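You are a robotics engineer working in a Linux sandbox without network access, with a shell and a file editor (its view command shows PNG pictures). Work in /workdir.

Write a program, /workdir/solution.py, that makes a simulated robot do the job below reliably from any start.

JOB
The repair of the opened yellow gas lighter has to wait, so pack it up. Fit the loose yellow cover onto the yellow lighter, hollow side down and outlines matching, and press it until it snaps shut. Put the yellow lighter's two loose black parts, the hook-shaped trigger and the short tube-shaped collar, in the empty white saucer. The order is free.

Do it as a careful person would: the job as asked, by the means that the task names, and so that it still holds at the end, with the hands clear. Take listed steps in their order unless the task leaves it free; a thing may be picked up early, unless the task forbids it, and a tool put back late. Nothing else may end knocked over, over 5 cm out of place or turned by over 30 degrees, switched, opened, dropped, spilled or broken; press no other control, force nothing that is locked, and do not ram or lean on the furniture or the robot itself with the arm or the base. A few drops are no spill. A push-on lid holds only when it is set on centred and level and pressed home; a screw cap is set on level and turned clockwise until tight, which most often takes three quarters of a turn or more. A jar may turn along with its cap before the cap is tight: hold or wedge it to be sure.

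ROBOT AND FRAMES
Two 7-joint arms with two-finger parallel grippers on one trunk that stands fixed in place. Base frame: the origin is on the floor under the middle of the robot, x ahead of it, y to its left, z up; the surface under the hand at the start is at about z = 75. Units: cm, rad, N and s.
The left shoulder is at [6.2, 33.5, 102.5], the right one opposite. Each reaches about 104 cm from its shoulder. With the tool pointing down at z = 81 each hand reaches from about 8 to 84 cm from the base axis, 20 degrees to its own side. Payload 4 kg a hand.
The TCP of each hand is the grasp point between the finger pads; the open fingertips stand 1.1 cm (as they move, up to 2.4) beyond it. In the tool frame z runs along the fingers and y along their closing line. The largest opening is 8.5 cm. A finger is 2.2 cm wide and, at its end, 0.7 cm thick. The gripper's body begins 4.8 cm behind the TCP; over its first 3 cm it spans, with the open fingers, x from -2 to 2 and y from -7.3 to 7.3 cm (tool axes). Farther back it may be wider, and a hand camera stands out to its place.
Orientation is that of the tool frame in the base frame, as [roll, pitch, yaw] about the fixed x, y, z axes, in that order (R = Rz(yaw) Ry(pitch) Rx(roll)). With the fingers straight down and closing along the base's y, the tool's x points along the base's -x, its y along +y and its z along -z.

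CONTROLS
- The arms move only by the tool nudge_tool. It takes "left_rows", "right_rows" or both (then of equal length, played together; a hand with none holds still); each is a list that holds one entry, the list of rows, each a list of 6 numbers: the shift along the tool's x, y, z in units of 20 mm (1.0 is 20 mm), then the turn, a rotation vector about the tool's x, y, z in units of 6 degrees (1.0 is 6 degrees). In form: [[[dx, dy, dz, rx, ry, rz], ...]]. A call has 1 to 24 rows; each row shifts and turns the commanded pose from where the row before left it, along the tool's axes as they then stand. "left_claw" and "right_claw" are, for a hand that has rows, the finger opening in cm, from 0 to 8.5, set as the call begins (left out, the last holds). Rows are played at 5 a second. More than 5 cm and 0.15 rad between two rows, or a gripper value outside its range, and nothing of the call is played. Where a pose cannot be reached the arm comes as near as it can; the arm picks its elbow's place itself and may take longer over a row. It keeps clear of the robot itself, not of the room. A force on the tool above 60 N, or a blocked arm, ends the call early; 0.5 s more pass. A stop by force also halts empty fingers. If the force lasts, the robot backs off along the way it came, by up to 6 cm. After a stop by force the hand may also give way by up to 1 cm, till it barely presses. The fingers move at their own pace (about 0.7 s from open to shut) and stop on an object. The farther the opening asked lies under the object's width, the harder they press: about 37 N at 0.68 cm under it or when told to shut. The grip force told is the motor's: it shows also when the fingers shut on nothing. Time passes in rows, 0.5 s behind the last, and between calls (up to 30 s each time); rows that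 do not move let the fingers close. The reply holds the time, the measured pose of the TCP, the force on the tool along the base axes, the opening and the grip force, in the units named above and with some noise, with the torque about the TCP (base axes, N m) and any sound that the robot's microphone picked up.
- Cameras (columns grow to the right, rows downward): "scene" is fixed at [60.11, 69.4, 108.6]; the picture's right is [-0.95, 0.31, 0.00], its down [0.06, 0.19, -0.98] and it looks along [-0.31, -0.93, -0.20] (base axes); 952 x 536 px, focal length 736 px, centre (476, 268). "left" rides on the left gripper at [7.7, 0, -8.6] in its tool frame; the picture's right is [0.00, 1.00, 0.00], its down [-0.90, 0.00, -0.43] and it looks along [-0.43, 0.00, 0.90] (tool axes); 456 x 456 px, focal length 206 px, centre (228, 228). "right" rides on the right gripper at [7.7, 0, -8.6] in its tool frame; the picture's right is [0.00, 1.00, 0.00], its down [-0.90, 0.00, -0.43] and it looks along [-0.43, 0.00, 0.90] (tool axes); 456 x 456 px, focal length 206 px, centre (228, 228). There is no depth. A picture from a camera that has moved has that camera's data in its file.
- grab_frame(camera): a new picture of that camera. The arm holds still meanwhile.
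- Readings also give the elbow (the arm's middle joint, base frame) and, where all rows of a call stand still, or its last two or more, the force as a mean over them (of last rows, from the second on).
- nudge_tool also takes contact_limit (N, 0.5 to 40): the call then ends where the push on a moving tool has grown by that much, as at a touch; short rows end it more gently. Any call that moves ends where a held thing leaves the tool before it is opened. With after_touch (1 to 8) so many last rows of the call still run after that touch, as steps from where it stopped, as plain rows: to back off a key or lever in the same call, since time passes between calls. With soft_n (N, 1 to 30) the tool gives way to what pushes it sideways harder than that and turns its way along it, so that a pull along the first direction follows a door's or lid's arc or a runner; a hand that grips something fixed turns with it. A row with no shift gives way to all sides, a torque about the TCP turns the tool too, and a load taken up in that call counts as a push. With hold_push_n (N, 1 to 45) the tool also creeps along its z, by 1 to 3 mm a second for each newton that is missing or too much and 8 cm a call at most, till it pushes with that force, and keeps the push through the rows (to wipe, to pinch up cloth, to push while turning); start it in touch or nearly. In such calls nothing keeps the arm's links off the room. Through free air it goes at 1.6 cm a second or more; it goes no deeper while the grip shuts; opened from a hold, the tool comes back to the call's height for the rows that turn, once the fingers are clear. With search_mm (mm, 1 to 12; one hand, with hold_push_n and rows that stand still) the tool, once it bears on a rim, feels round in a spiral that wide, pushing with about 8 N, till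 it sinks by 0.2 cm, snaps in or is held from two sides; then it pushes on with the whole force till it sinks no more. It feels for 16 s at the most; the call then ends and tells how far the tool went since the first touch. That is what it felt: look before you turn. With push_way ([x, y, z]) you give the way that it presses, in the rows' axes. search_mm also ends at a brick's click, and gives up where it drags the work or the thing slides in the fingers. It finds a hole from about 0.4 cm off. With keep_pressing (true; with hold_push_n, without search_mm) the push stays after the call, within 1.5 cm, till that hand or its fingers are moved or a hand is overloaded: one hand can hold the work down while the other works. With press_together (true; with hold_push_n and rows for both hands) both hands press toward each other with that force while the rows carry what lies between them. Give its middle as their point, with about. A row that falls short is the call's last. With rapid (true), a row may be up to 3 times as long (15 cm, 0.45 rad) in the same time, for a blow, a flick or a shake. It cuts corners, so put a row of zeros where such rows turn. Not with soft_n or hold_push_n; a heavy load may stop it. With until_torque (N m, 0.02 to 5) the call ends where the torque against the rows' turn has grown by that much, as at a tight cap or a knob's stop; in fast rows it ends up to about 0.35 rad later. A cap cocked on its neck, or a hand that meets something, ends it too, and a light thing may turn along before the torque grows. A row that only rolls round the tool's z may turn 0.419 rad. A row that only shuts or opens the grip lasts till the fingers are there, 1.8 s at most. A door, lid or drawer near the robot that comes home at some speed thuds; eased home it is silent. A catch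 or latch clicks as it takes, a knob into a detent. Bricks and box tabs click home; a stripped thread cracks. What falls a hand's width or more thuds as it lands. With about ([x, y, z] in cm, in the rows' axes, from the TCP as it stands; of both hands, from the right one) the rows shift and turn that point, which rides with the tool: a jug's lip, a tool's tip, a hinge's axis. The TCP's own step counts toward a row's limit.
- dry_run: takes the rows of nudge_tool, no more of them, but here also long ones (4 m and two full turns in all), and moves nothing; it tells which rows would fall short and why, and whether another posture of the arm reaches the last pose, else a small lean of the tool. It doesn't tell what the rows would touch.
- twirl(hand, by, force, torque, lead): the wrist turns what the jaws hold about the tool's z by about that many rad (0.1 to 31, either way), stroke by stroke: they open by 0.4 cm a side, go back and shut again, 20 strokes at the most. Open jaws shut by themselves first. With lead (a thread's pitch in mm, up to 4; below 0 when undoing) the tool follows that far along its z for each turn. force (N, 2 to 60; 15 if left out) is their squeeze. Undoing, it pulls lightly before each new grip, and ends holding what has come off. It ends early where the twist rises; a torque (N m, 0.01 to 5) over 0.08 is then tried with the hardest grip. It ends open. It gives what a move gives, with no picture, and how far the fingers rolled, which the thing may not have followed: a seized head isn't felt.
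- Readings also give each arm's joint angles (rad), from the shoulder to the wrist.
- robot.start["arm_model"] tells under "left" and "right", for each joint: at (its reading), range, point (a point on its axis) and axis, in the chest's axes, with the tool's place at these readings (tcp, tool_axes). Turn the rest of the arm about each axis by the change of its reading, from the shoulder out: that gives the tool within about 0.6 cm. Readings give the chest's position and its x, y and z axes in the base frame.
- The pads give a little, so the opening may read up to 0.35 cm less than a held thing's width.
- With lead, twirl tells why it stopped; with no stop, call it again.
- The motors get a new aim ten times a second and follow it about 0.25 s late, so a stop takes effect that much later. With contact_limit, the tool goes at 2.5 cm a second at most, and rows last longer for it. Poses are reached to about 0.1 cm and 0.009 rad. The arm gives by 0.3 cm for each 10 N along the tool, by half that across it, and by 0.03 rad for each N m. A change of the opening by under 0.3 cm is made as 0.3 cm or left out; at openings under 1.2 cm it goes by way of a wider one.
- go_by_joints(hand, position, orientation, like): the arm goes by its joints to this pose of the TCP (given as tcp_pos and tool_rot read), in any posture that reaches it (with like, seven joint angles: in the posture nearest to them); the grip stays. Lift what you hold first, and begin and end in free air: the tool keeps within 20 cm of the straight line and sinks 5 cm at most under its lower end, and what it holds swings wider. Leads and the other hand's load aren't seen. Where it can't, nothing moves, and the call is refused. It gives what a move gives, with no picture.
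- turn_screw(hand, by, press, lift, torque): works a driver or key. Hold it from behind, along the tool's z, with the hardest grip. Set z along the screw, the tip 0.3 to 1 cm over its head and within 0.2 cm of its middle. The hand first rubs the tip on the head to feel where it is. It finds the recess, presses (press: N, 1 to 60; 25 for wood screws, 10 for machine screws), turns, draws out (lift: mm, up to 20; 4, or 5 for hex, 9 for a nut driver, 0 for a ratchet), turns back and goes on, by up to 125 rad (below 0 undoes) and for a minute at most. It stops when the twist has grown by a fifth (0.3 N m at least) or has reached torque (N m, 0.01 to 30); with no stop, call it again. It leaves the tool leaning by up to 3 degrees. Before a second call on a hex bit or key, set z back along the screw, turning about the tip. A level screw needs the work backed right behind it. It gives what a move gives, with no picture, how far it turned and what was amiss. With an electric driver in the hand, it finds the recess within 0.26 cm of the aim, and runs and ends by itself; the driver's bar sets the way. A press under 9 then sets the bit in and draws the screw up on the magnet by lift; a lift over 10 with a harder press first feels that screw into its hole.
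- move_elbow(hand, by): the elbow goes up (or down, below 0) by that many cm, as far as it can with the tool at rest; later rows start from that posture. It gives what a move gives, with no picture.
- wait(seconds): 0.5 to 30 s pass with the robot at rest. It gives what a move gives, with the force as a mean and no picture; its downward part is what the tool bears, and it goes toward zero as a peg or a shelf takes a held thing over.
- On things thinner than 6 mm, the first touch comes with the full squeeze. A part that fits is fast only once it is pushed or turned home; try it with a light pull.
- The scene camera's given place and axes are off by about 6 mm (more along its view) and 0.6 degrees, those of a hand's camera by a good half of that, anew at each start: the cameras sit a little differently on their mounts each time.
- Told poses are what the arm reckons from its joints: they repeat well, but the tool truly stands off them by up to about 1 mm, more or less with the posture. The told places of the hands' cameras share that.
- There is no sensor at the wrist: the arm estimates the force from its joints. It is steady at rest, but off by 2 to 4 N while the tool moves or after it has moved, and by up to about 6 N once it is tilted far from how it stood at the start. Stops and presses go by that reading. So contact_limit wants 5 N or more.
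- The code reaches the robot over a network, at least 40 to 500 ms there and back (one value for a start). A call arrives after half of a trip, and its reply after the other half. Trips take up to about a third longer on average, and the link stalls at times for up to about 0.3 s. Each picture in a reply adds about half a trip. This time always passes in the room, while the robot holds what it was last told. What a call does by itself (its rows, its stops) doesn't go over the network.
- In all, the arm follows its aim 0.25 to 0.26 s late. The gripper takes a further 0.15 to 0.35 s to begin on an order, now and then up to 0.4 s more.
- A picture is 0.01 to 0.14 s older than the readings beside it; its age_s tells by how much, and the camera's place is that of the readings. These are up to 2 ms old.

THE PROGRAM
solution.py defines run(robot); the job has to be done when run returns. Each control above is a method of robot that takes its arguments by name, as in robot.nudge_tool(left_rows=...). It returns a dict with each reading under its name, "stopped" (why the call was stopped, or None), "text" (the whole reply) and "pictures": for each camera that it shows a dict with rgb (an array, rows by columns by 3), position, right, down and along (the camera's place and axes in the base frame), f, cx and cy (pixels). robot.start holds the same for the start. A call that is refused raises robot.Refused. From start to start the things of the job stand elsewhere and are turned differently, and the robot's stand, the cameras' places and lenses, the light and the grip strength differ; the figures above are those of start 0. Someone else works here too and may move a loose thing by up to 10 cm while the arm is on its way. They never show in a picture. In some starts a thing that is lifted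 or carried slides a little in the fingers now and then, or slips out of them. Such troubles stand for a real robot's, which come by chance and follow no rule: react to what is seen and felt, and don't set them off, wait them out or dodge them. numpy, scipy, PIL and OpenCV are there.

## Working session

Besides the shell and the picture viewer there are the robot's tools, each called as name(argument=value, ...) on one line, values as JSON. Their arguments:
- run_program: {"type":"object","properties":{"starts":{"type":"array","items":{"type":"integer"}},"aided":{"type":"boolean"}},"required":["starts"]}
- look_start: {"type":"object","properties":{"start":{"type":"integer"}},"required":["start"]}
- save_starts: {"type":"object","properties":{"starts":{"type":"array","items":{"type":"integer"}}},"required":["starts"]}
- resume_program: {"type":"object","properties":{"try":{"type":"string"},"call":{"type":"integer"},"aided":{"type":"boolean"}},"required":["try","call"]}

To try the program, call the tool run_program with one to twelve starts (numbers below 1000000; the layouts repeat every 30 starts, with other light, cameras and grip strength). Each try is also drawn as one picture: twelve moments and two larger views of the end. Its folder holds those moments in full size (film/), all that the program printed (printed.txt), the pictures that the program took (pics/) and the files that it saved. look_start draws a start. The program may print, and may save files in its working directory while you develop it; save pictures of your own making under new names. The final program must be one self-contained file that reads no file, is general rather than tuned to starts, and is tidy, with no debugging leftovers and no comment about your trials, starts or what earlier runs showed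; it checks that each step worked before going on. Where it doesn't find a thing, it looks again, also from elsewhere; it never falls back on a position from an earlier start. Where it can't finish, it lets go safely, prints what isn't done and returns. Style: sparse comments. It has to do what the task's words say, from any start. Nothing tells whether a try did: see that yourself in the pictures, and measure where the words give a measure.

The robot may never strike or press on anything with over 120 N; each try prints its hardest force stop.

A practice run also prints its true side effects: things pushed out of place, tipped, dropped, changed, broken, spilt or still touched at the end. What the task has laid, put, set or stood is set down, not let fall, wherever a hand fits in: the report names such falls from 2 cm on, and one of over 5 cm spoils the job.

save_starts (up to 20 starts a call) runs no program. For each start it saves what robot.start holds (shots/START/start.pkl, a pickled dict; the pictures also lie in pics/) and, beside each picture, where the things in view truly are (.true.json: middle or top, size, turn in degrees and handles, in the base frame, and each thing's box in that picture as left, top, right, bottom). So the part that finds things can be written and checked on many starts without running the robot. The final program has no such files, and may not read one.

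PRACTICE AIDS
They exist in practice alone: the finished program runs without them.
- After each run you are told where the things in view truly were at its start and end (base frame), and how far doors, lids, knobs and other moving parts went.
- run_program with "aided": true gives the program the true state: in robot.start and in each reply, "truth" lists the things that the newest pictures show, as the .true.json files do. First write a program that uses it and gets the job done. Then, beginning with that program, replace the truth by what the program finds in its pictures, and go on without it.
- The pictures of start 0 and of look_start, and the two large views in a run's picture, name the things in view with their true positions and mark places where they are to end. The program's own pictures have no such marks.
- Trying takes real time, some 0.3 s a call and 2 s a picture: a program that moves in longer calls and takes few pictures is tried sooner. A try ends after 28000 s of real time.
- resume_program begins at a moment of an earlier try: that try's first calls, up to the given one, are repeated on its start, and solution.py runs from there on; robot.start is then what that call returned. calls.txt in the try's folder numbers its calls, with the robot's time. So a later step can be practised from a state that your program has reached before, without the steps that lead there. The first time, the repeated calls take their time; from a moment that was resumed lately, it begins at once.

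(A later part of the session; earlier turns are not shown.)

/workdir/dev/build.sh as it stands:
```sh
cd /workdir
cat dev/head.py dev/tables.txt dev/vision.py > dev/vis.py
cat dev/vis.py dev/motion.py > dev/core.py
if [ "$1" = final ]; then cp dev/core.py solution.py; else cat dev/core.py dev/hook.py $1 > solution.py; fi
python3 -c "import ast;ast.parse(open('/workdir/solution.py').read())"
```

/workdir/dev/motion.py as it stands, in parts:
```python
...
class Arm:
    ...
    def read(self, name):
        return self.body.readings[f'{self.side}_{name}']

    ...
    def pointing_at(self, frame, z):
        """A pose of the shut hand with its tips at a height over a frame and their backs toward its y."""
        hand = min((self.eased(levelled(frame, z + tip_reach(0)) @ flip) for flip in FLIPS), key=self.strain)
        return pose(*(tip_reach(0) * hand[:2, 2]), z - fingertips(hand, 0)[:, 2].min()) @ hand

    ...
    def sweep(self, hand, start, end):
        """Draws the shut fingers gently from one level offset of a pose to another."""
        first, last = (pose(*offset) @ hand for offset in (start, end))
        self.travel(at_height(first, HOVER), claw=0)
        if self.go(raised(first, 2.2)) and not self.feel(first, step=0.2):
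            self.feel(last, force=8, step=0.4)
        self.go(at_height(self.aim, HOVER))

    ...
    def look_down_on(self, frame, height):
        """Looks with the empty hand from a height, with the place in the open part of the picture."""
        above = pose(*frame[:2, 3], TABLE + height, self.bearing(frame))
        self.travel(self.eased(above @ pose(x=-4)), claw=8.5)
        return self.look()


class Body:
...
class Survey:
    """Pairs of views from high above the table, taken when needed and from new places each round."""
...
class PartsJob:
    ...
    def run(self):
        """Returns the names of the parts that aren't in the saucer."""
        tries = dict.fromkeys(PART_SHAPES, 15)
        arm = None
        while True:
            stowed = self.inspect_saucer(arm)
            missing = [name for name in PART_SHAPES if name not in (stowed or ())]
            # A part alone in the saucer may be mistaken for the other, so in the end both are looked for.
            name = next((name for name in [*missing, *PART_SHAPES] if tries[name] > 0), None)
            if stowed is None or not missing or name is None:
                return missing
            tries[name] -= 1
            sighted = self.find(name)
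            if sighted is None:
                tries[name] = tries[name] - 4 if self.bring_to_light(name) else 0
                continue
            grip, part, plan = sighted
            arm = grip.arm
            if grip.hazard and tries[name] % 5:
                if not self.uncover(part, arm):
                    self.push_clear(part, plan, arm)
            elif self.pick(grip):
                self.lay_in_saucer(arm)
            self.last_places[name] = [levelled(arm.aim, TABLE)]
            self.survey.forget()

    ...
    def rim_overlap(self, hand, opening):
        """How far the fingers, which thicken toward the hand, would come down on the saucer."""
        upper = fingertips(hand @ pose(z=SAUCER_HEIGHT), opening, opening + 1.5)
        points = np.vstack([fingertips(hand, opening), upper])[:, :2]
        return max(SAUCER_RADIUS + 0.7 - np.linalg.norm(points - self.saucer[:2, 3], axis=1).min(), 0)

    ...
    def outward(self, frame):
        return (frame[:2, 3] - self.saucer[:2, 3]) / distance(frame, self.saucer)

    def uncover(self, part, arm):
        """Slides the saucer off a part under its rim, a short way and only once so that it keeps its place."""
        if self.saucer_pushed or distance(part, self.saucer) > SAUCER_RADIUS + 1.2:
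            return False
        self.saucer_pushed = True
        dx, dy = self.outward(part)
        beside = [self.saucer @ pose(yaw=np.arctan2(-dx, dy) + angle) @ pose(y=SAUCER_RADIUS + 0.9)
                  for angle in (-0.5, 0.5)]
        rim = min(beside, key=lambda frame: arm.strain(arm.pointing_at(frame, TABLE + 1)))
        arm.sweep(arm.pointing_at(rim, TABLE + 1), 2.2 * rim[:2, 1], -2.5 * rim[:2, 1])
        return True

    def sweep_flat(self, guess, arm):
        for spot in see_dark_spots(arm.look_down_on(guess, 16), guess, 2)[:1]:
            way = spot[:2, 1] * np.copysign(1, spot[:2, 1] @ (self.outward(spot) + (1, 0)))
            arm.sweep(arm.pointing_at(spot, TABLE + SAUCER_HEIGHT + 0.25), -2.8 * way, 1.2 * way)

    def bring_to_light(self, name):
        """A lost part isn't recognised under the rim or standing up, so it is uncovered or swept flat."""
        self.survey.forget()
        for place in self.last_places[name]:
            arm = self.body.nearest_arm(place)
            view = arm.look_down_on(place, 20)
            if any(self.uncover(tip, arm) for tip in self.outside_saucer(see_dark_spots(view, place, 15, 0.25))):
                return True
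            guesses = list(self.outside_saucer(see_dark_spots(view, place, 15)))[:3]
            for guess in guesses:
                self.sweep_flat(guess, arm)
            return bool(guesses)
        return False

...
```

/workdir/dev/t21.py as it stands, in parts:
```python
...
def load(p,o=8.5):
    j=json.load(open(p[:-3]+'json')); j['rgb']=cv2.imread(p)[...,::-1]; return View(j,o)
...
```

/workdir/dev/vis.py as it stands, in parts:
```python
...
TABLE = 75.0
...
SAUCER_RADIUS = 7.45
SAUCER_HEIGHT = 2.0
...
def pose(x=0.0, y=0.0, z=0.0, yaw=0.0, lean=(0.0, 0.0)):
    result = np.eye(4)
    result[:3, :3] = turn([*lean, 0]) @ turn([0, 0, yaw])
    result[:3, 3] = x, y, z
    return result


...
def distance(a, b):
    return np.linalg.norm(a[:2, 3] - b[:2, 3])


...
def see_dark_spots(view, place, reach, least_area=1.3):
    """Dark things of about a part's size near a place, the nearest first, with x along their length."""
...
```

View /workdir/dev/v.png

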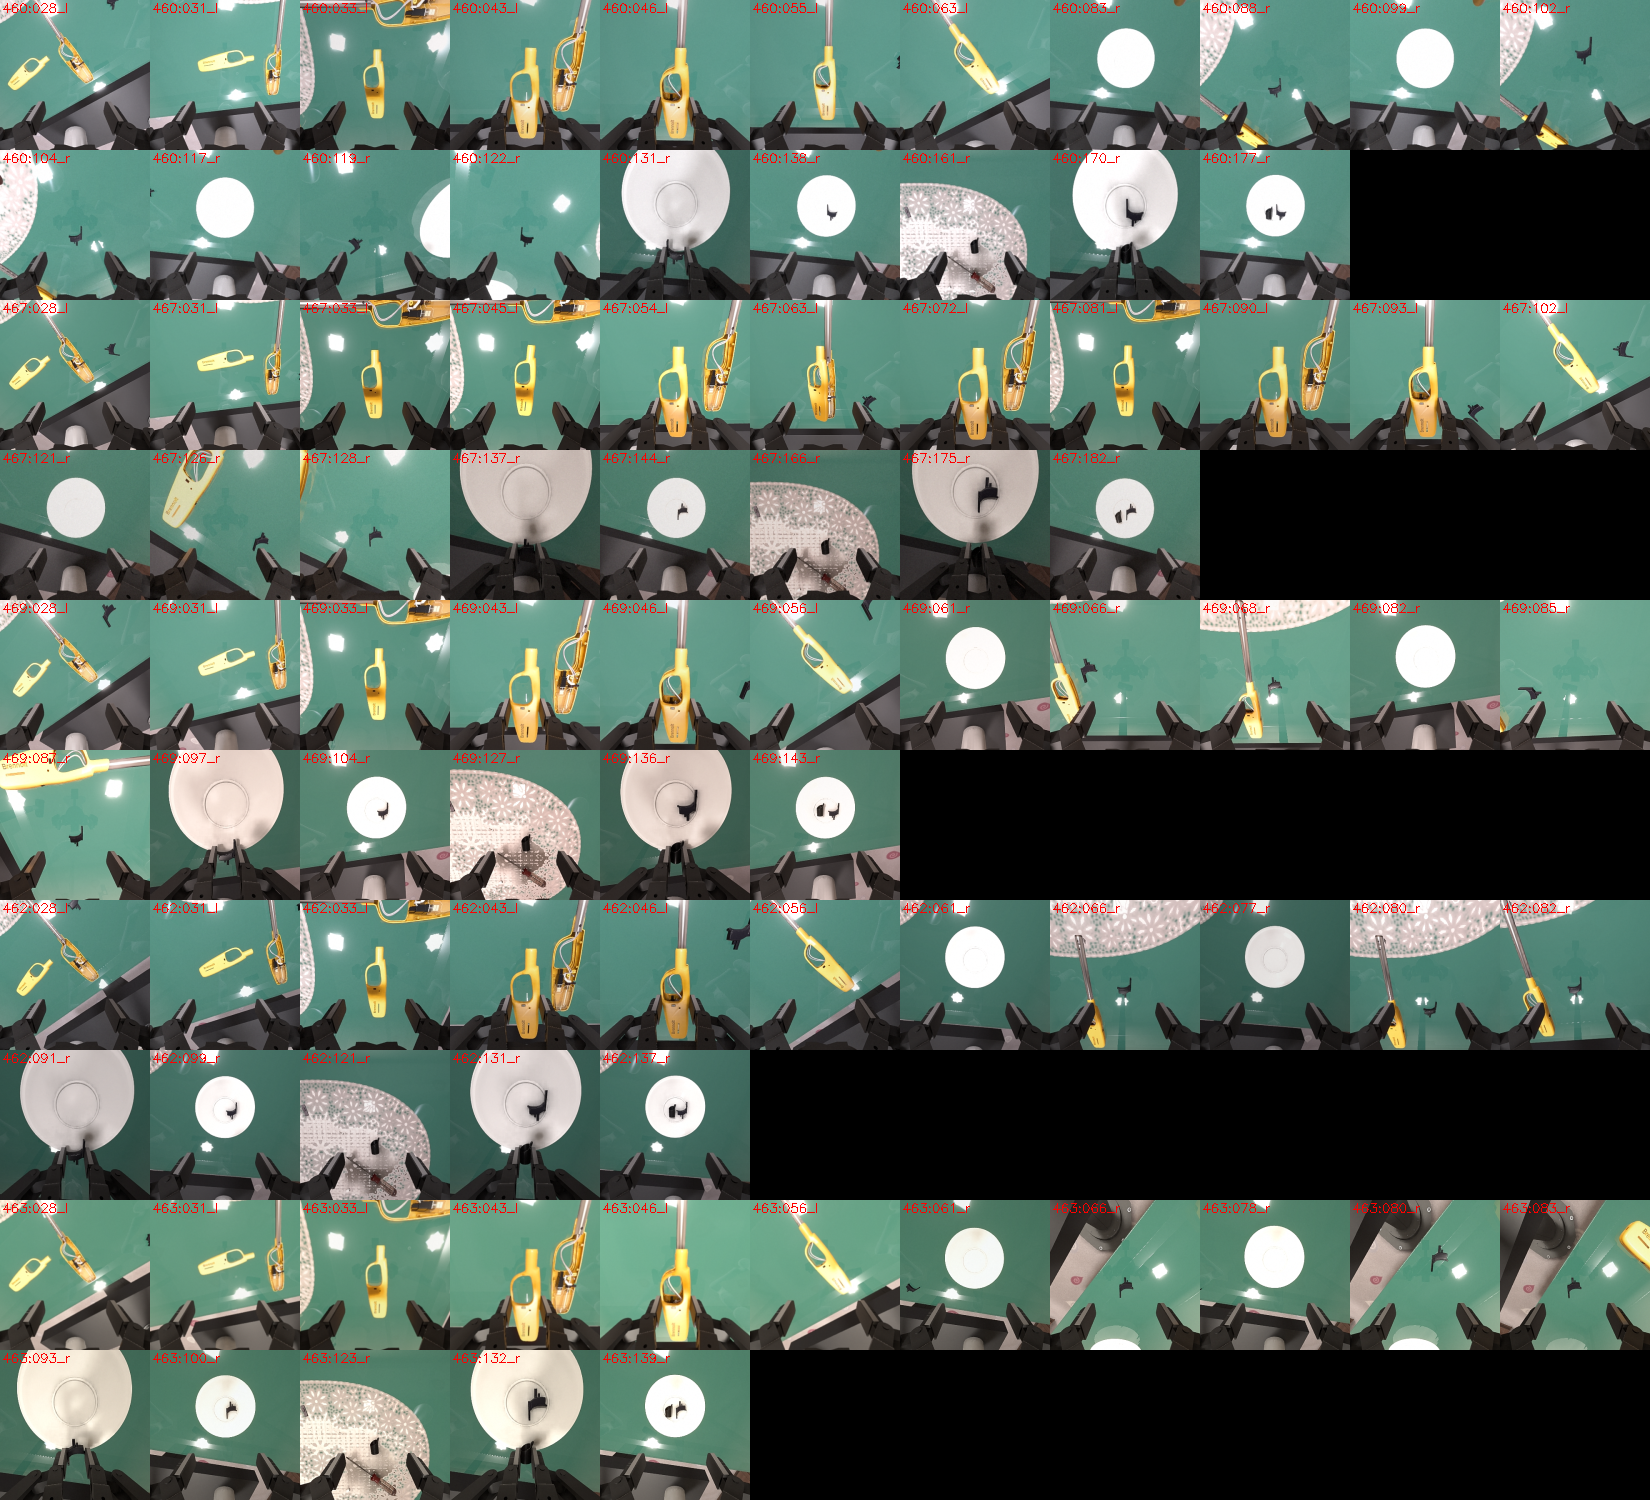

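run_program(starts=[480,481,482,483,484,485,486,487,488,489])

```text
start 480: the program ran to its end; ended at 219 s after 105 calls; force stops 0; side effects: none; picture: runs/075_start480/film.png
truly, at the start (base frame, cm): gas lighter middle [38.1, -4.5, 75.7], turned 0.0 degrees; lighter trigger middle [35.8, -18.5, 75.4], turned -128.0 degrees; parts saucer middle [38.7, -46.5, 76.0], turned -93.0 degrees; lighter collar middle [69.0, -16.6, 75.9], turned -174.0 degrees; ignition wire middle [35.5, -4.2, 76.1]; yellow lighter igniter button middle [32.7, -3.9, 75.9], slid to -0.0 (shut 0.0, open 0.4); gas hose middle [34.8, -4.5, 75.6]; yellow lighter gas lever middle [31.6, -4.9, 76.1], slid to -0.0 (shut 0.0, open 0.4); yellow lighter flame lever middle [30.7, -6.2, 75.9], turned to 0.0 degrees (shut -14.0, open 14.0); lighter cover middle [37.5, 8.7, 75.5], turned -90.0 degrees; nozzle insulator middle [58.7, -10.5, 75.4], turned -62.0 degrees; can cap middle [75.0, -58.0, 91.1], turned 110.0 degrees; spare screw middle [61.5, 11.4, 75.2], turned -133.0 degrees; small screwdriver middle [62.5, -15.7, 75.8], turned 51.0 degrees; lace mat middle [65.0, -5.0, 75.0], its own corners [[52.6, 12.3, 75.0], [52.6, -22.3, 75.0], [77.4, -22.3, 75.0], [77.4, 12.3, 75.0]], 100% lying open; candle snuffer middle [53.6, -66.6, 76.6], turned -78.0 degrees
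truly, at the end (base frame, cm): gas lighter middle [38.2, -4.5, 75.7], turned 0.0 degrees; lighter trigger middle [37.9, -47.9, 76.0], turned -123.0 degrees; parts saucer middle [38.8, -46.4, 76.0], turned -93.0 degrees; lighter collar middle [39.5, -44.5, 76.4], turned 161.0 degrees; pliers middle [54.8, 41.3, 75.8], turned -22.0 degrees; tweezers middle [55.5, 32.6, 75.4], turned -8.0 degrees; tweezer arm middle [55.0, 33.1, 75.4], turned to -0.0 degrees (shut 0.0, open 4.0); candle snuffer middle [53.6, -66.6, 76.6], turned -78.0 degrees
truly, parts that move: yellow lighter igniter button slides from 0 (shut) to 4 (open) mm: -0 at the start, -0 to -0 on the way, -0 at the end; yellow lighter gas lever slides from 0 (shut) to 4 (open) mm: -0 at the start, -0 to -0 on the way, -0 at the end; yellow lighter flame lever turns from -14 (shut) to 14 (open) degrees: 0 at the start, 0 to 0 on the way, 0 at the end; tweezer arm turns from 0 (shut) to 4 (open) degrees: -0 at the start, -0 to -0 on the way, -0 at the end

start 481: the program ran to its end; ended at 318 s after 169 calls; force stops 0; side effects: none; picture: runs/075_start481/film.png
truly, at the start (base frame, cm): gas lighter middle [43.1, 0.5, 75.7], turned 0.0 degrees; lighter trigger middle [36.4, -16.8, 75.4], turned 41.0 degrees; parts saucer middle [39.4, -34.7, 76.0], turned 80.0 degrees; lighter collar middle [74.0, -11.6, 75.9], turned -174.0 degrees; ignition wire middle [40.5, 0.8, 76.1]; gas hose middle [39.8, 0.5, 75.6]; lighter cover middle [42.5, 13.7, 75.5], turned -90.0 degrees; yellow lighter gas lever middle [36.6, 0.1, 76.1], slid to -0.0 (shut 0.0, open 0.4); yellow lighter flame lever middle [35.7, -1.2, 75.9], turned to 0.0 degrees (shut -14.0, open 14.0); lace mat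 middle [70.0, 0.0, 75.0], its own corners [[57.6, 17.3, 75.0], [57.6, -17.4, 75.0], [82.4, -17.4, 75.0], [82.4, 17.3, 75.0]], 100% lying open; small screwdriver middle [67.5, -10.7, 75.8], turned 51.0 degrees; tape roll middle [67.2, 24.5, 76.3], turned -70.0 degrees; tweezers middle [60.5, 37.6, 75.4], turned -8.0 degrees; tweezer arm middle [60.0, 38.1, 75.4], turned to -0.0 degrees (shut 0.0, open 4.0); spare slide catch middle [81.0, 2.4, 75.3], turned 16.0 degrees
truly, at the end (base frame, cm): gas lighter middle [43.2, 0.4, 75.7], turned 0.0 degrees; lighter trigger middle [38.6, -36.0, 76.0], turned 79.0 degrees; parts saucer middle [39.4, -34.7, 76.0], turned 80.0 degrees; lighter collar middle [39.3, -32.7, 76.4], turned 178.0 degrees; pliers middle [59.8, 46.2, 75.8], turned -22.0 degrees; tweezers middle [60.5, 37.6, 75.4], turned -8.0 degrees; tweezer arm middle [60.0, 38.1, 75.4], turned to -0.0 degrees (shut 0.0, open 4.0)
truly, parts that move: yellow lighter gas lever slides from 0 (shut) to 4 (open) mm: -0 at the start, -0 to -0 on the way, -0 at the end; yellow lighter flame lever turns from -14 (shut) to 14 (open) degrees: 0 at the start, 0 to 0 on the way, 0 at the end; tweezer arm turns from 0 (shut) to 4 (open) degrees: -0 at the start, -0 to -0 on the way, -0 at the end; yellow lighter igniter button slides from 0 (shut) to 4 (open) mm: -0 at the start, -0 to -0 on the way, -0 at the end

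start 482: the program ran to its end; ended at 880 s after 466 calls; force stops 0; side effects: none; picture: runs/075_start482/film.png
truly, at the start (base frame, cm): gas lighter middle [38.1, 5.5, 75.7], turned 0.0 degrees; lighter trigger middle [24.5, -11.2, 75.4], turned -25.0 degrees; parts saucer middle [39.4, -30.6, 76.0], turned -164.0 degrees; lighter collar middle [69.0, -6.6, 75.9], turned -174.0 degrees; ignition wire middle [35.5, 5.8, 76.1]; gas hose middle [34.8, 5.5, 75.6]; lighter cover middle [37.5, 18.7, 75.5], turned -90.0 degrees; yellow lighter igniter button middle [32.7, 6.1, 75.9], slid to -0.0 (shut 0.0, open 0.4); yellow lighter gas lever middle [31.6, 5.1, 76.1], slid to -0.0 (shut 0.0, open 0.4); yellow lighter flame lever middle [30.7, 3.8, 75.9], turned to 0.0 degrees (shut -14.0, open 14.0); nozzle insulator middle [58.7, -0.5, 75.4], turned -62.0 degrees; can cap middle [75.0, -48.0, 91.1], turned 110.0 degrees; small screwdriver middle [62.5, -5.7, 75.8], turned 51.0 degrees; lace mat middle [65.0, 5.0, 75.0], its own corners [[52.6, 22.3, 75.0], [52.6, -12.4, 75.0], [77.4, -12.4, 75.0], [77.4, 22.3, 75.0]], 100% lying open; tape roll middle [62.2, 29.5, 76.3], turned -70.0 degrees; butane can middle [75.0, -48.0, 82.8], turned 110.0 degrees
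truly, at the end (base frame, cm): gas lighter middle [38.1, 5.4, 75.7], turned 0.0 degrees; lighter trigger middle [25.2, -24.2, 76.0], turned 59.0 degrees; parts saucer middle [39.4, -30.6, 76.0], turned -164.0 degrees; lighter collar middle [39.8, -31.9, 76.4], turned -175.0 degrees; pliers middle [54.8, 51.2, 75.8], turned -22.0 degrees; tweezers middle [55.5, 42.6, 75.4], turned -8.0 degrees; tweezer arm middle [55.0, 43.1, 75.4], turned to -0.0 degrees (shut 0.0, open 4.0); candle snuffer middle [53.6, -56.7, 76.6], turned -78.0 degrees; sponge middle [63.0, -61.0, 76.6]; tape roll middle [62.2, 29.5, 76.3], turned -70.0 degrees
truly, parts that move: yellow lighter igniter button slides from 0 (shut) to 4 (open) mm: -0 at the start, -0 to -0 on the way, -0 at the end; yellow lighter gas lever slides from 0 (shut) to 4 (open) mm: -0 at the start, -0 to -0 on the way, -0 at the end; yellow lighter flame lever turns from -14 (shut) to 14 (open) degrees: 0 at the start, 0 to 0 on the way, 0 at the end; tweezer arm turns from 0 (shut) to 4 (open) degrees: -0 at the start, -0 to -0 on the way, -0 at the end
Not done: the trigger isn't in the saucer.

start 483: the program ran to its end; ended at 248 s after 140 calls; force stops 0; side effects: none; picture: runs/075_start483/film.png
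truly, at the start (base frame, cm): gas lighter middle [43.1, 15.5, 75.7], turned 0.0 degrees; lighter trigger middle [34.4, 21.7, 75.4], turned 14.0 degrees; parts saucer middle [36.4, -1.2, 76.0], turned 59.0 degrees; lighter collar middle [74.0, 3.4, 75.9], turned -174.0 degrees; yellow lighter flame lever middle [35.7, 13.8, 75.9], turned to 0.0 degrees (shut -14.0, open 14.0); yellow lighter gas lever middle [36.6, 15.1, 76.1], slid to -0.0 (shut 0.0, open 0.4); ignition wire middle [40.5, 15.8, 76.1]; gas hose middle [39.8, 15.5, 75.6]; lighter cover middle [42.5, 28.7, 75.5], turned -90.0 degrees; tweezers middle [60.5, 52.6, 75.4], turned -8.0 degrees; tweezer arm middle [60.0, 53.1, 75.4], turned to -0.0 degrees (shut 0.0, open 4.0); small screwdriver middle [67.5, 4.3, 75.8], turned 51.0 degrees; nozzle insulator middle [63.7, 9.5, 75.4], turned -62.0 degrees; tape roll middle [67.2, 39.5, 76.3], turned -70.0 degrees; pliers middle [59.8, 61.2, 75.8], turned -22.0 degrees; spare screw middle [66.5, 31.4, 75.2], turned -133.0 degrees
truly, at the end (base frame, cm): gas lighter middle [43.2, 15.4, 75.7], turned 0.0 degrees; lighter trigger middle [35.4, -2.1, 76.0], turned 31.0 degrees; parts saucer middle [36.4, -1.2, 76.0], turned 59.0 degrees; lighter collar middle [37.6, -0.1, 76.3], turned 134.0 degrees; candle snuffer middle [58.6, -46.7, 76.6], turned -78.0 degrees; tweezers middle [60.5, 52.6, 75.4], turned -8.0 degrees; tweezer arm middle [60.0, 53.1, 75.4], turned to -0.0 degrees (shut 0.0, open 4.0); pliers middle [59.8, 61.2, 75.8], turned -22.0 degrees; lighter cover middle [37.5, 15.4, 76.4], turned 0.0 degrees; ignition wire middle [40.6, 15.7, 76.1]
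truly, parts that move: yellow lighter flame lever turns from -14 (shut) to 14 (open) degrees: 0 at the start, 0 to 0 on the way, 0 at the end; yellow lighter gas lever slides from 0 (shut) to 4 (open) mm: -0 at the start, -0 to -0 on the way, -0 at the end; tweezer arm turns from 0 (shut) to 4 (open) degrees: -0 at the start, -0 to -0 on the way, -0 at the end; yellow lighter igniter button slides from 0 (shut) to 4 (open) mm: -0 at the start, -0 to -0 on the way, -0 at the end

start 484: the program ran to its end; ended at 218 s after 108 calls; force stops 0; side effects: none; picture: runs/075_start484/film.png
truly, at the start (base frame, cm): gas lighter middle [38.1, 0.5, 75.7], turned 0.0 degrees; lighter trigger middle [28.1, -27.2, 75.4], turned 154.0 degrees; parts saucer middle [31.4, -46.0, 76.0], turned 32.0 degrees; lighter collar middle [69.0, -11.6, 75.9], turned -174.0 degrees; nozzle insulator middle [58.7, -5.5, 75.4], turned -62.0 degrees; lace mat middle [65.0, 0.0, 75.0], its own corners [[52.6, 17.3, 75.0], [52.6, -17.4, 75.0], [77.4, -17.4, 75.0], [77.4, 17.3, 75.0]], 100% lying open; small screwdriver middle [62.5, -10.7, 75.8], turned 51.0 degrees; ignition wire middle [35.5, 0.8, 76.1]; case screw middle [71.6, -4.6, 75.2], turned -117.0 degrees; gas hose middle [34.8, 0.5, 75.6]; yellow lighter gas lever middle [31.6, 0.1, 76.1], slid to -0.0 (shut 0.0, open 0.4); spare slide catch middle [76.0, 2.4, 75.3], turned 16.0 degrees; lighter cover middle [37.5, 13.7, 75.5], turned -90.0 degrees; yellow lighter flame lever middle [30.7, -1.2, 75.9], turned to 0.0 degrees (shut -14.0, open 14.0); tape roll middle [62.2, 24.5, 76.3], turned -70.0 degrees; can cap middle [75.0, -53.0, 91.1], turned 110.0 degrees
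truly, at the end (base frame, cm): gas lighter middle [38.2, 0.4, 75.7], turned 0.0 degrees; lighter trigger middle [30.9, -46.6, 76.0], turned 54.0 degrees; parts saucer middle [31.5, -45.5, 76.0], turned 30.0 degrees; lighter collar middle [32.3, -43.2, 76.4], turned 154.0 degrees; pliers middle [54.8, 46.2, 75.8], turned -22.0 degrees; tweezers middle [55.5, 37.6, 75.4], turned -8.0 degrees; tweezer arm middle [55.0, 38.1, 75.4], turned to -0.0 degrees (shut 0.0, open 4.0); candle snuffer middle [53.6, -61.7, 76.6], turned -78.0 degrees; sponge middle [63.0, -66.0, 76.6]; can cap middle [75.0, -53.0, 91.1], turned 110.0 degrees
truly, parts that move: yellow lighter gas lever slides from 0 (shut) to 4 (open) mm: -0 at the start, -0 to -0 on the way, -0 at the end; yellow lighter flame lever turns from -14 (shut) to 14 (open) degrees: 0 at the start, 0 to 0 on the way, 0 at the end; tweezer arm turns from 0 (shut) to 4 (open) degrees: -0 at the start, -0 to -0 on the way, -0 at the end; yellow lighter igniter button slides from 0 (shut) to 4 (open) mm: -0 at the start, -0 to -0 on the way, -0 at the end

start 485: the program ran to its end; ended at 196 s after 105 calls; force stops 0; side effects: none; picture: runs/075_start485/film.png
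truly, at the start (base frame, cm): gas lighter middle [43.1, 5.5, 75.7], turned 0.0 degrees; lighter trigger middle [39.4, -7.7, 75.4], turned 110.0 degrees; parts saucer middle [40.0, -40.4, 76.0], turned 164.0 degrees; lighter collar middle [74.0, -6.6, 75.9], turned -174.0 degrees; ignition wire middle [40.5, 5.8, 76.1]; gas hose middle [39.8, 5.5, 75.6]; yellow lighter gas lever middle [36.6, 5.1, 76.1], slid to -0.0 (shut 0.0, open 0.4); lighter cover middle [42.5, 18.7, 75.5], turned -90.0 degrees; can cap middle [80.0, -48.0, 91.1], turned 110.0 degrees; lace mat middle [70.0, 5.0, 75.0], its own corners [[57.6, 22.3, 75.0], [57.6, -12.4, 75.0], [82.4, -12.4, 75.0], [82.4, 22.3, 75.0]], 100% lying open; small screwdriver middle [67.5, -5.7, 75.8], turned 51.0 degrees; candle snuffer middle [58.6, -56.7, 76.6], turned -78.0 degrees; tape roll middle [67.2, 29.5, 76.3], turned -70.0 degrees
truly, at the end (base frame, cm): gas lighter middle [43.1, 5.4, 75.7], turned 0.0 degrees; lighter trigger middle [39.5, -42.0, 76.0], turned 66.0 degrees; parts saucer middle [40.0, -40.6, 76.0], turned 163.0 degrees; lighter collar middle [40.5, -38.9, 76.4], turned 170.0 degrees; pliers middle [59.8, 51.2, 75.8], turned -22.0 degrees; tweezers middle [60.5, 42.6, 75.4], turned -8.0 degrees; candle snuffer middle [58.6, -56.7, 76.6], turned -78.0 degrees
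truly, parts that move: yellow lighter gas lever slides from 0 (shut) to 4 (open) mm: -0 at the start, -0 to -0 on the way, -0 at the end; tweezer arm turns from 0 (shut) to 4 (open) degrees: -0 at the start, -0 to -0 on the way, -0 at the end; yellow lighter igniter button slides from 0 (shut) to 4 (open) mm: -0 at the start, -0 to -0 on the way, -0 at the end; yellow lighter flame lever turns from -14 (shut) to 14 (open) degrees: 0 at the start, 0 to 0 on the way, 0 at the end

start 486: the program ran to its end; ended at 244 s after 135 calls; force stops 0; side effects: none; picture: runs/075_start486/film.png
truly, at the start (base frame, cm): gas lighter middle [41.3, 9.2, 75.7], turned 13.0 degrees; lighter trigger middle [44.7, -1.7, 75.4], turned -108.0 degrees; parts saucer middle [40.2, -14.5, 76.0], turned -11.0 degrees; lighter collar middle [74.0, -1.6, 75.9], turned -174.0 degrees; lighter cover middle [42.5, 23.7, 75.5], turned -90.0 degrees; ignition wire middle [38.7, 8.9, 76.1]; gas hose middle [38.0, 8.4, 75.6]; yellow lighter igniter button middle [35.9, 8.7, 75.9], slid to -0.0 (shut 0.0, open 0.4); yellow lighter gas lever middle [35.0, 7.4, 76.1], slid to -0.0 (shut 0.0, open 0.4); tape roll middle [67.2, 34.5, 76.3], turned -70.0 degrees; yellow lighter flame lever middle [34.4, 5.9, 75.9], turned to 0.0 degrees (shut -14.0, open 14.0); nozzle insulator middle [63.7, 4.5, 75.4], turned -62.0 degrees; lace mat middle [70.0, 10.0, 75.0], its own corners [[57.6, 27.3, 75.0], [57.6, -7.4, 75.0], [82.4, -7.4, 75.0], [82.4, 27.3, 75.0]], 100% lying open; small screwdriver middle [67.5, -0.7, 75.8], turned 51.0 degrees; tweezers middle [60.5, 47.6, 75.4], turned -8.0 degrees; tweezer arm middle [60.0, 48.1, 75.4], turned to -0.0 degrees (shut 0.0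, open 4.0)
truly, at the end (base frame, cm): gas lighter middle [41.4, 9.2, 75.7], turned 13.0 degrees; lighter trigger middle [41.2, -15.8, 76.0], turned -69.0 degrees; parts saucer middle [40.2, -14.5, 76.0], turned -11.0 degrees; lighter collar middle [39.0, -13.0, 76.4], turned -149.0 degrees; tweezers middle [60.5, 47.6, 75.4], turned -8.0 degrees; pliers middle [59.8, 56.2, 75.8], turned -22.0 degrees; tweezer arm middle [60.0, 48.1, 75.4], turned to -0.0 degrees (shut 0.0, open 4.0)
truly, parts that move: yellow lighter igniter button slides from 0 (shut) to 4 (open) mm: -0 at the start, -0 to -0 on the way, -0 at the end; yellow lighter gas lever slides from 0 (shut) to 4 (open) mm: -0 at the start, -0 to -0 on the way, -0 at the end; yellow lighter flame lever turns from -14 (shut) to 14 (open) degrees: 0 at the start, 0 to 0 on the way, 0 at the end; tweezer arm turns from 0 (shut) to 4 (open) degrees: -0 at the start, -0 to -0 on the way, -0 at the end

start 487: the program ran to its end; ended at 244 s after 129 calls; force stops 0; side effects: none; picture: runs/075_start487/film.png
truly, at the start (base frame, cm): gas lighter middle [45.1, -8.4, 75.7], turned 50.0 degrees; lighter trigger middle [34.9, 13.0, 75.4], turned -163.0 degrees; parts saucer middle [49.0, -35.0, 76.0], turned 93.0 degrees; lighter collar middle [74.0, -6.6, 75.9], turned -174.0 degrees; lighter cover middle [42.5, 18.7, 75.5], turned -90.0 degrees; can cap middle [80.0, -48.0, 91.1], turned 110.0 degrees; yellow lighter flame lever middle [41.6, -15.2, 75.9], turned to 0.0 degrees (shut -14.0, open 14.0); spare screw middle [66.5, 21.4, 75.2], turned -133.0 degrees; yellow lighter gas lever middle [41.2, -13.7, 76.1], slid to -0.0 (shut 0.0, open 0.4); yellow lighter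 igniter button middle [41.1, -12.1, 75.9], slid to -0.0 (shut 0.0, open 0.4); candle snuffer middle [58.6, -56.7, 76.6], turned -78.0 degrees; tape roll middle [67.2, 29.5, 76.3], turned -70.0 degrees; gas hose middle [43.0, -11.0, 75.6]; ignition wire middle [43.2, -10.2, 76.1]; nozzle insulator middle [63.7, -0.5, 75.4], turned -62.0 degrees; butane can middle [80.0, -48.0, 82.8], turned 110.0 degrees
truly, at the end (base frame, cm): gas lighter middle [45.2, -8.5, 75.7], turned 50.0 degrees; lighter trigger middle [48.7, -36.7, 76.0], turned 79.0 degrees; parts saucer middle [48.9, -35.2, 76.0], turned 94.0 degrees; lighter collar middle [48.8, -33.5, 76.4], turned 178.0 degrees; pliers middle [59.8, 51.2, 75.8], turned -22.0 degrees; tweezers middle [60.5, 42.6, 75.4], turned -8.0 degrees; candle snuffer middle [58.6, -56.7, 76.6], turned -78.0 degrees; tweezer arm middle [60.0, 43.1, 75.4], turned to -0.0 degrees (shut 0.0, open 4.0); lighter cover middle [41.6, -12.8, 76.4], turned 50.0 degrees
truly, parts that move: yellow lighter flame lever turns from -14 (shut) to 14 (open) degrees: 0 at the start, 0 to 0 on the way, 0 at the end; yellow lighter gas lever slides from 0 (shut) to 4 (open) mm: -0 at the start, -0 to -0 on the way, -0 at the end; yellow lighter igniter button slides from 0 (shut) to 4 (open) mm: -0 at the start, -0 to -0 on the way, -0 at the end; tweezer arm turns from 0 (shut) to 4 (open) degrees: -0 at the start, -0 to -0 on the way, -0 at the end

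start 488: the program ran to its end; ended at 265 s after 124 calls; force stops 0; side effects: none; picture: runs/075_start488/film.png
truly, at the start (base frame, cm): gas lighter middle [49.0, 1.9, 75.7], turned 45.0 degrees; lighter trigger middle [31.7, -5.4, 75.4], turned 126.0 degrees; parts saucer middle [49.2, -28.7, 76.0], turned 57.0 degrees; lighter collar middle [74.0, -1.6, 75.9], turned -174.0 degrees; lighter cover middle [42.5, 23.7, 75.5], turned -90.0 degrees; yellow lighter flame lever middle [44.9, -4.6, 75.9], turned to 0.0 degrees (shut -14.0, open 14.0); yellow lighter gas lever middle [44.6, -3.0, 76.1], slid to -0.0 (shut 0.0, open 0.4); yellow lighter igniter button middle [44.7, -1.5, 75.9], slid to -0.0 (shut 0.0, open 0.4); ignition wire middle [46.9, 0.3, 76.1]; tape roll middle [67.2, 34.5, 76.3], turned -70.0 degrees; small screwdriver middle [67.5, -0.7, 75.8], turned 51.0 degrees; can cap middle [80.0, -43.0, 91.1], turned 110.0 degrees; nozzle insulator middle [63.7, 4.5, 75.4], turned -62.0 degrees; lace mat middle [70.0, 10.0, 75.0], its own corners [[57.6, 27.3, 75.0], [57.6, -7.4, 75.0], [82.4, -7.4, 75.0], [82.4, 27.3, 75.0]], 100% lying open; candle snuffer middle [58.6, -51.7, 76.6], turned -78.0 degrees; tweezers middle [60.5, 47.6, 75.4], turned -8.0 degrees
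truly, at the end (base frame, cm): gas lighter middle [48.9, 2.0, 75.7], turned 46.0 degrees; lighter trigger middle [49.1, -31.1, 76.0], turned 84.0 degrees; parts saucer middle [49.2, -29.2, 76.0], turned 57.0 degrees; lighter collar middle [48.9, -28.7, 76.3], turned -174.0 degrees; candle snuffer middle [58.6, -51.7, 76.6], turned -78.0 degrees; tweezers middle [60.5, 47.6, 75.4], turned -8.0 degrees; pliers middle [59.8, 56.2, 75.8], turned -22.0 degrees
truly, parts that move: yellow lighter flame lever turns from -14 (shut) to 14 (open) degrees: 0 at the start, 0 to 0 on the way, 0 at the end; yellow lighter gas lever slides from 0 (shut) to 4 (open) mm: -0 at the start, -0 to -0 on the way, -0 at the end; yellow lighter igniter button slides from 0 (shut) to 4 (open) mm: -0 at the start, -0 to -0 on the way, -0 at the end; tweezer arm turns from 0 (shut) to 4 (open) degrees: -0 at the start, -0 to -0 on the way, -0 at the end

start 489: the program ran to its end; ended at 228 s after 104 calls; force stops 0; side effects: none; picture: runs/075_start489/film.png
truly, at the start (base frame, cm): gas lighter middle [48.1, 5.5, 75.7], turned 0.0 degrees; lighter trigger middle [53.3, -7.2, 75.4], turned 35.0 degrees; parts saucer middle [47.3, -23.6, 76.0], turned 62.0 degrees; lighter collar middle [79.0, -6.6, 75.9], turned -174.0 degrees; lighter cover middle [47.5, 18.7, 75.5], turned -90.0 degrees; ignition wire middle [45.5, 5.8, 76.1]; gas hose middle [44.8, 5.5, 75.6]; yellow lighter gas lever middle [41.6, 5.1, 76.1], slid to -0.0 (shut 0.0, open 0.4); yellow lighter flame lever middle [40.7, 3.8, 75.9], turned to 0.0 degrees (shut -14.0, open 14.0); tape roll middle [72.2, 29.5, 76.3], turned -70.0 degrees; nozzle insulator middle [68.7, -0.5, 75.4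], turned -62.0 degrees; small screwdriver middle [72.5, -5.7, 75.8], turned 51.0 degrees; lace mat middle [75.0, 5.0, 75.0], its own corners [[62.6, 22.3, 75.0], [62.6, -12.4, 75.0], [87.4, -12.4, 75.0], [87.4, 22.3, 75.0]], 100% lying open; tweezers middle [65.5, 42.6, 75.4], turned -8.0 degrees; tweezer arm middle [65.0, 43.1, 75.4], turned to -0.0 degrees (shut 0.0, open 4.0); case screw middle [81.6, 0.4, 75.2], turned -117.0 degrees
truly, at the end (base frame, cm): gas lighter middle [48.1, 5.4, 75.7], turned 0.0 degrees; lighter trigger middle [47.8, -25.2, 76.0], turned 97.0 degrees; parts saucer middle [47.3, -23.7, 76.0], turned 62.0 degrees; lighter collar middle [46.6, -21.8, 76.4], turned -167.0 degrees; tweezers middle [65.5, 42.6, 75.4], turned -8.0 degrees; candle snuffer middle [63.6, -56.7, 76.6], turned -78.0 degrees
truly, parts that move: yellow lighter gas lever slides from 0 (shut) to 4 (open) mm: -0 at the start, -0 to -0 on the way, -0 at the end; yellow lighter flame lever turns from -14 (shut) to 14 (open) degrees: 0 at the start, 0 to 0 on the way, 0 at the end; tweezer arm turns from 0 (shut) to 4 (open) degrees: -0 at the start, -0 to -0 on the way, -0 at the end; yellow lighter igniter button slides from 0 (shut) to 4 (open) mm: -0 at the start, -0 to -0 on the way, -0 at the end
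```

```bash
cd /workdir; cmp solution.py dev/final_v6.py && echo v6; python3 - <<'E'
import cv2,numpy as np,glob,json
ts=[]
for p in sorted(glob.glob('runs/075_start482/pics/*_right.png')):
    j=json.load(open(p[:-3]+'json'))
    if j['position'][2]>105 or '000_' in p: continue
    t=cv2.resize(cv2.imread(p)[60:360,78:378],(200,200),interpolation=cv2.INTER_AREA)
    cv2.putText(t,p[-13:-10]+' %.0f,%.0f,%.0f'%tuple(j['position']),(2,12),0,0.45,(0,0,255),1); ts.append(t)
print(len(ts)); ts=ts[:40]
while len(ts)%8: ts.append(0*ts[0])
cv2.imwrite('dev/v.png',np.vstack([np.hstack(ts[i:i+8]) for i in range(0,len(ts),8)]))
E
```

```text
v6
60
```

View /workdir/dev/v.png

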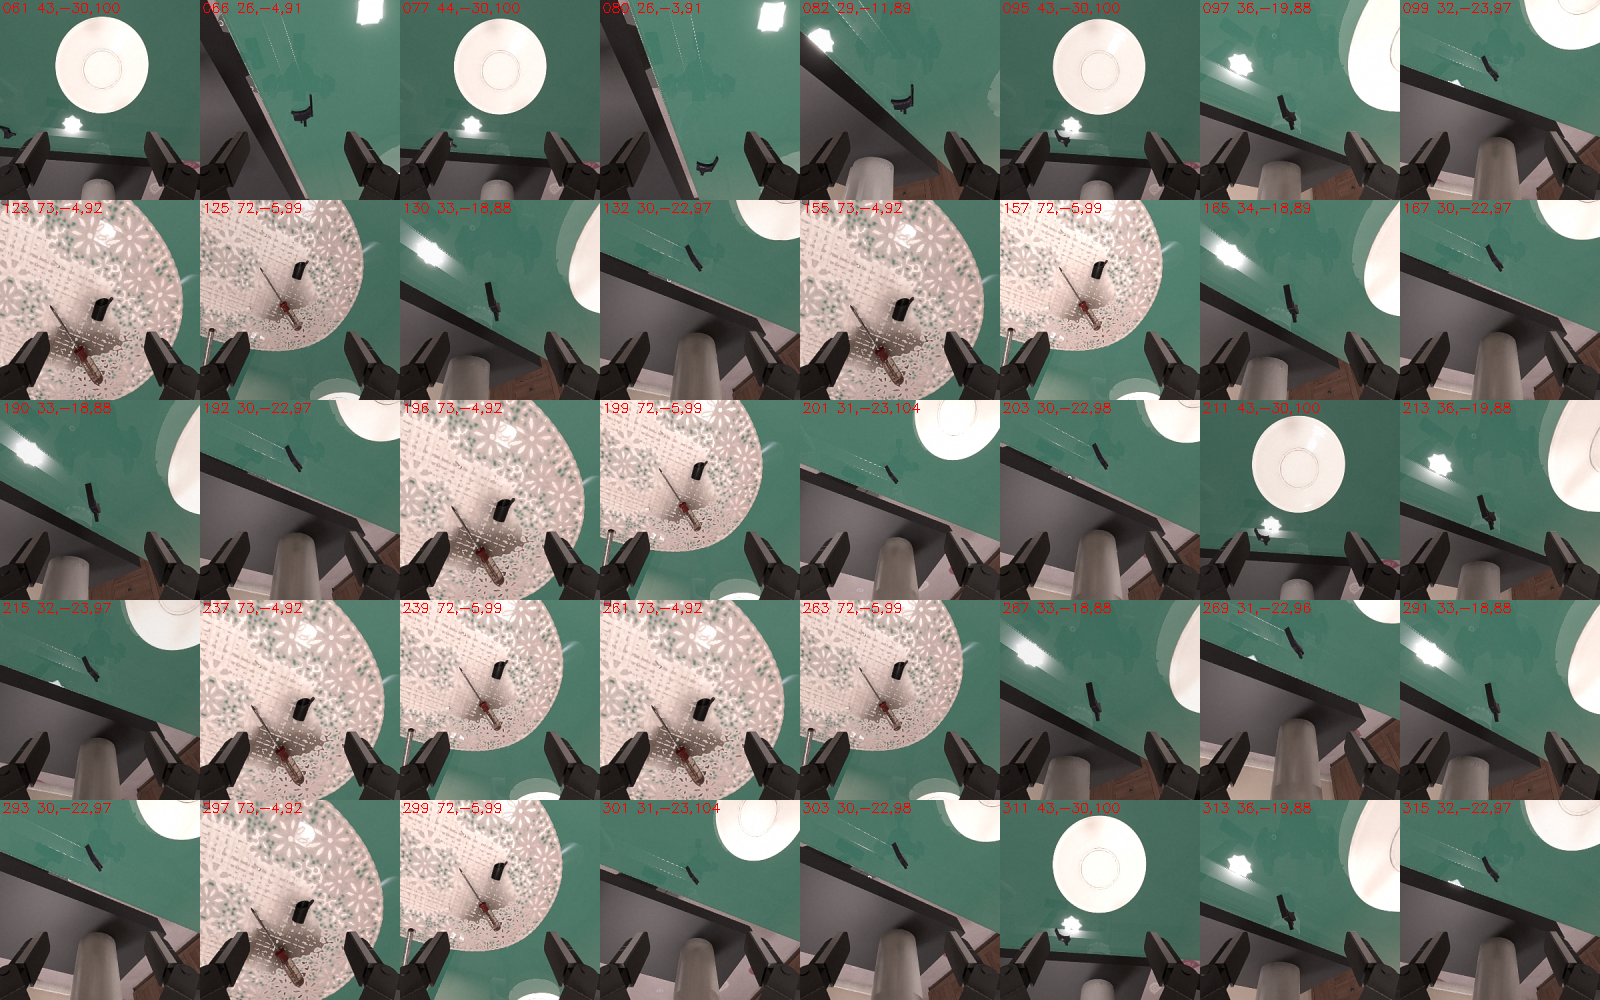

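```bash
cd /workdir; cat dev/peek_r.py; sed -n 76,84p runs/075_start482/calls.txt; python3 - <<'E'
s=open('dev/motion.py').read()
def rep(a,b):
    global s
    assert s.count(a)==1,a
    s=s.replace(a,b)
i=s.index("    def sweep_flat"); j=s.index("    def bring_to_light")
s=s[:i]+'''    def sweep_flat(self, guess, arm):
        """Brushes over a standing part, first above the saucer's rim and then lower, where there is room."""
        for spot in see_dark_spots(arm.look_down_on(guess, 16), guess, 2)[:1]:
            away = spot[:2, 1] * np.copysign(1, spot[:2, 1] @ (self.outward(spot) + (1, 0)))
            arm.sweep(arm.pointing_at(spot, TABLE + SAUCER_HEIGHT + 0.25), -2.8 * away, 1.2 * away)
            low = arm.pointing_at(spot, TABLE + 1.4)
            for way in (away, -away):
                if not any(self.rim_overlap(pose(*(step * way)) @ low, 0) for step in (-2.8, -1, 0.8)):
                    arm.sweep(low, -2.8 * way, 0.8 * way)
                    break
            else:
                self.uncover(spot, arm, gap=5)

'''+s[j:]
rep("def uncover(self, part, arm):","def uncover(self, part, arm, gap=1.2):")
rep("distance(part, self.saucer) > SAUCER_RADIUS + 1.2:","distance(part, self.saucer) > SAUCER_RADIUS + gap:")
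rep("Slides the saucer off a part under its rim,","Slides the saucer off a part at its rim,")
rep("tries[name] - 4 if","tries[name] - 2 if")
open('dev/motion.py','w').write(s)
E
```

```text
def run(robot):
    s = robot.start
    print({k: s.get(k) for k in ('right_tcp_pos', 'right_tool_rot', 'right_opening', 'right_finger_force', 'right_contact_force', 'stopped', 'heard')})
    r = robot.grab_frame(camera='right')
    print([(t['name'], t['centre'], t['yaw'], t['tilt']) for t in r.get('truth', []) if t['name'] in ('lighter trigger', 'parts saucer')])
76 159.4 s nudge_tool
77 159.6 s grab_frame
78 161.9 s nudge_tool
79 162.1 s grab_frame
80 164.0 s nudge_tool
81 166.8 s nudge_tool
82 169.8 s nudge_tool
83 170.0 s grab_frame
84 171.1 s nudge_tool
```

```bash
cd /workdir; cat > dev/x15.py <<'E'


def run(robot):
    start = dict(robot.start); start['pictures'] = {}
    for side in ('left', 'right'):
        r = robot.grab_frame(camera=side); start['pictures'][side] = r['pictures'][side]
    class R:
        def __getattr__(self, n): return start if n == 'start' else getattr(robot, n)
    body = Body(R()); job = PartsJob(body, Survey(body))
    job.last_places['trigger'] = [pose(27, -24, 75)]
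    print('missing', job.run())
E
sh dev/build.sh dev/x15.py
```

```text
(no output)
```

resume_program(try="075_start482", call=79)

```text
start 482: the program ran to its end; ended at 283 s after 74 calls; force stops 0; side effects: none; picture: runs/076_start482/film.png
truly, at the start (base frame, cm): gas lighter middle [38.1, 5.5, 75.7], turned 0.0 degrees; lighter trigger middle [24.5, -11.2, 75.4], turned -25.0 degrees; parts saucer middle [39.4, -30.6, 76.0], turned -164.0 degrees; lighter collar middle [69.0, -6.6, 75.9], turned -174.0 degrees; ignition wire middle [35.5, 5.8, 76.1]; gas hose middle [34.8, 5.5, 75.6]; lighter cover middle [37.5, 18.7, 75.5], turned -90.0 degrees; yellow lighter igniter button middle [32.7, 6.1, 75.9], slid to -0.0 (shut 0.0, open 0.4); yellow lighter gas lever middle [31.6, 5.1, 76.1], slid to -0.0 (shut 0.0, open 0.4); yellow lighter flame lever middle [30.7, 3.8, 75.9], turned to 0.0 degrees (shut -14.0, open 14.0); nozzle insulator middle [58.7, -0.5, 75.4], turned -62.0 degrees; can cap middle [75.0, -48.0, 91.1], turned 110.0 degrees; small screwdriver middle [62.5, -5.7, 75.8], turned 51.0 degrees; lace mat middle [65.0, 5.0, 75.0], its own corners [[52.6, 22.3, 75.0], [52.6, -12.4, 75.0], [77.4, -12.4, 75.0], [77.4, 22.3, 75.0]], 100% lying open; tape roll middle [62.2, 29.5, 76.3], turned -70.0 degrees; butane can middle [75.0, -48.0, 82.8], turned 110.0 degrees
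truly, at the end (base frame, cm): gas lighter middle [38.1, 5.4, 75.7], turned 0.0 degrees; lighter trigger middle [40.7, -31.8, 76.6], turned 6.0 degrees; parts saucer middle [39.4, -30.6, 76.0], turned -164.0 degrees; lighter collar middle [39.3, -29.0, 76.4], turned -172.0 degrees; pliers middle [54.8, 51.2, 75.8], turned -22.0 degrees; tweezers middle [55.5, 42.6, 75.4], turned -8.0 degrees; tweezer arm middle [55.0, 43.1, 75.4], turned to -0.0 degrees (shut 0.0, open 4.0); candle snuffer middle [53.6, -56.7, 76.6], turned -78.0 degrees; small screwdriver middle [62.5, -5.7, 75.8], turned 51.0 degrees; lighter cover middle [32.5, 5.4, 76.4], turned 0.0 degrees; yellow lighter igniter button middle [32.7, 6.1, 75.9], slid to -0.0 (shut 0.0, open 0.4); nozzle insulator middle [58.7, -0.5, 75.4], turned -62.0 degrees; sponge middle [63.0, -61.0, 76.6]; butane can middle [75.0, -48.0, 82.8], turned 110.0 degrees; tape roll middle [62.2, 29.5, 76.3], turned -70.0 degrees
truly, parts that move: yellow lighter igniter button slides from 0 (shut) to 4 (open) mm: -0 at the start, -0 to -0 on the way, -0 at the end; yellow lighter gas lever slides from 0 (shut) to 4 (open) mm: -0 at the start, -0 to -0 on the way, -0 at the end; yellow lighter flame lever turns from -14 (shut) to 14 (open) degrees: 0 at the start, 0 to 0 on the way, 0 at the end; tweezer arm turns from 0 (shut) to 4 (open) degrees: -0 at the start, -0 to -0 on the way, -0 at the end
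missing []
```

```bash
cd /workdir; grep "^find\|^pick\|^bring\|^see_dark\|^parts_in\|^confirm\|^push\|^uncover\|^set_claw" runs/076_start482/trace.txt | cut -c1-150; python3 - <<'E'
import cv2,numpy as np,glob,json
ts=[]
for p in sorted(glob.glob('runs/076_start482/pics/*_right.png')):
    j=json.load(open(p[:-3]+'json'))
    if j['position'][2]>105 or '000_' in p: continue
    t=cv2.resize(cv2.imread(p)[60:340,88:368],(220,220),interpolation=cv2.INTER_AREA)
    cv2.putText(t,p[-13:-10],(2,12),0,0.45,(0,0,255),1); ts.append(t)
ts=ts[-14:]
while len(ts)%7: ts.append(0*ts[0])
cv2.imwrite('dev/v.png',np.vstack([np.hstack(ts[i:i+7]) for i in range(0,len(ts),7)]))
E
```

```text
parts_in_saucer (#6 <39.74 -30.27 77.00 y0.0 l0.0,0.0>)  -> set() 
confirm_parts (#7 trigger [ 27. -24.])  -> ((<25.30 -24.10 75.40 y12.0 l0.0,0.0>) #) 
confirm_parts (#8 trigger [ 25.3 -24.1])  -> ((<25.30 -24.50 75.40 y30.0 l0.0,0.0>) #) 
find ( trigger)  -> ((0.63 0 right <25.56 -24.35 77.39 y30.0 l-8.6,14.9> 4.60 <25.30 -24.50 75.50 y30.0 l0.0,0.0>) <25.30 -24.50 75.40 y30.0 l0.0,0.0>
set_claw (right 0)  -> None t203 z77.66 o0.81 g29 F[-1.0, -1.0, 0.8]    J[-0.07  0.72 -0.72  2.31  0.69  0.7  -0.68] E[ 33. -36. 134.]
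pick ( (0.63 0 right <25.56 -24.35 77.39 y30.0 l-8.6,14.9> 4.60 <25.30 -24.50 75.50 y30.0 l0.0,0.0>))  -> True 
set_claw (right 2.01)  -> None t214 z78.43 o2.00 g0 F[-1.3, -1.0, 0.7]    J[-0.39  0.63 -0.58  2.2   0.72  0.51 -0.65] E[ 28. -43. 137.]
parts_in_saucer (#10 <39.74 -30.27 77.00 y0.0 l0.0,0.0>)  -> {'trigger'} 
confirm_parts (#18 collar [69.1  -5.88])  -> ((<69.10 -6.18 75.85 y6.0 l0.0,0.0>) #) 
find ( collar)  -> ((4.35 0 right <68.95 -6.19 77.40 y6.0 l0.9,-8.5> 3.30 <69.10 -6.18 75.50 y6.0 l0.0,0.0>) <69.10 -6.18 75.85 y6.0 l0.0,0.0> #) 
set_claw (right 0)  -> None t266 z77.73 o1.72 g28 F[-1.0, -0.7, 0.9]    J[ 0.15  1.17 -0.72  1.    0.82  1.09 -0.74] E[ 44. -28. 119.]
pick ( (4.35 0 right <68.95 -6.19 77.40 y6.0 l0.9,-8.5> 3.30 <69.10 -6.18 75.50 y6.0 l0.0,0.0>))  -> True 
set_claw (right 2.92)  -> None t280 z78.33 o2.89 g0 F[-1.1, -0.3, 0.7]    J[-0.41  0.69 -0.74  2.19  0.9   0.59 -0.92] E[ 30. -44. 135.]
parts_in_saucer (#20 <39.74 -30.27 77.00 y0.0 l0.0,0.0>)  -> {'trigger', 'collar'} 
```

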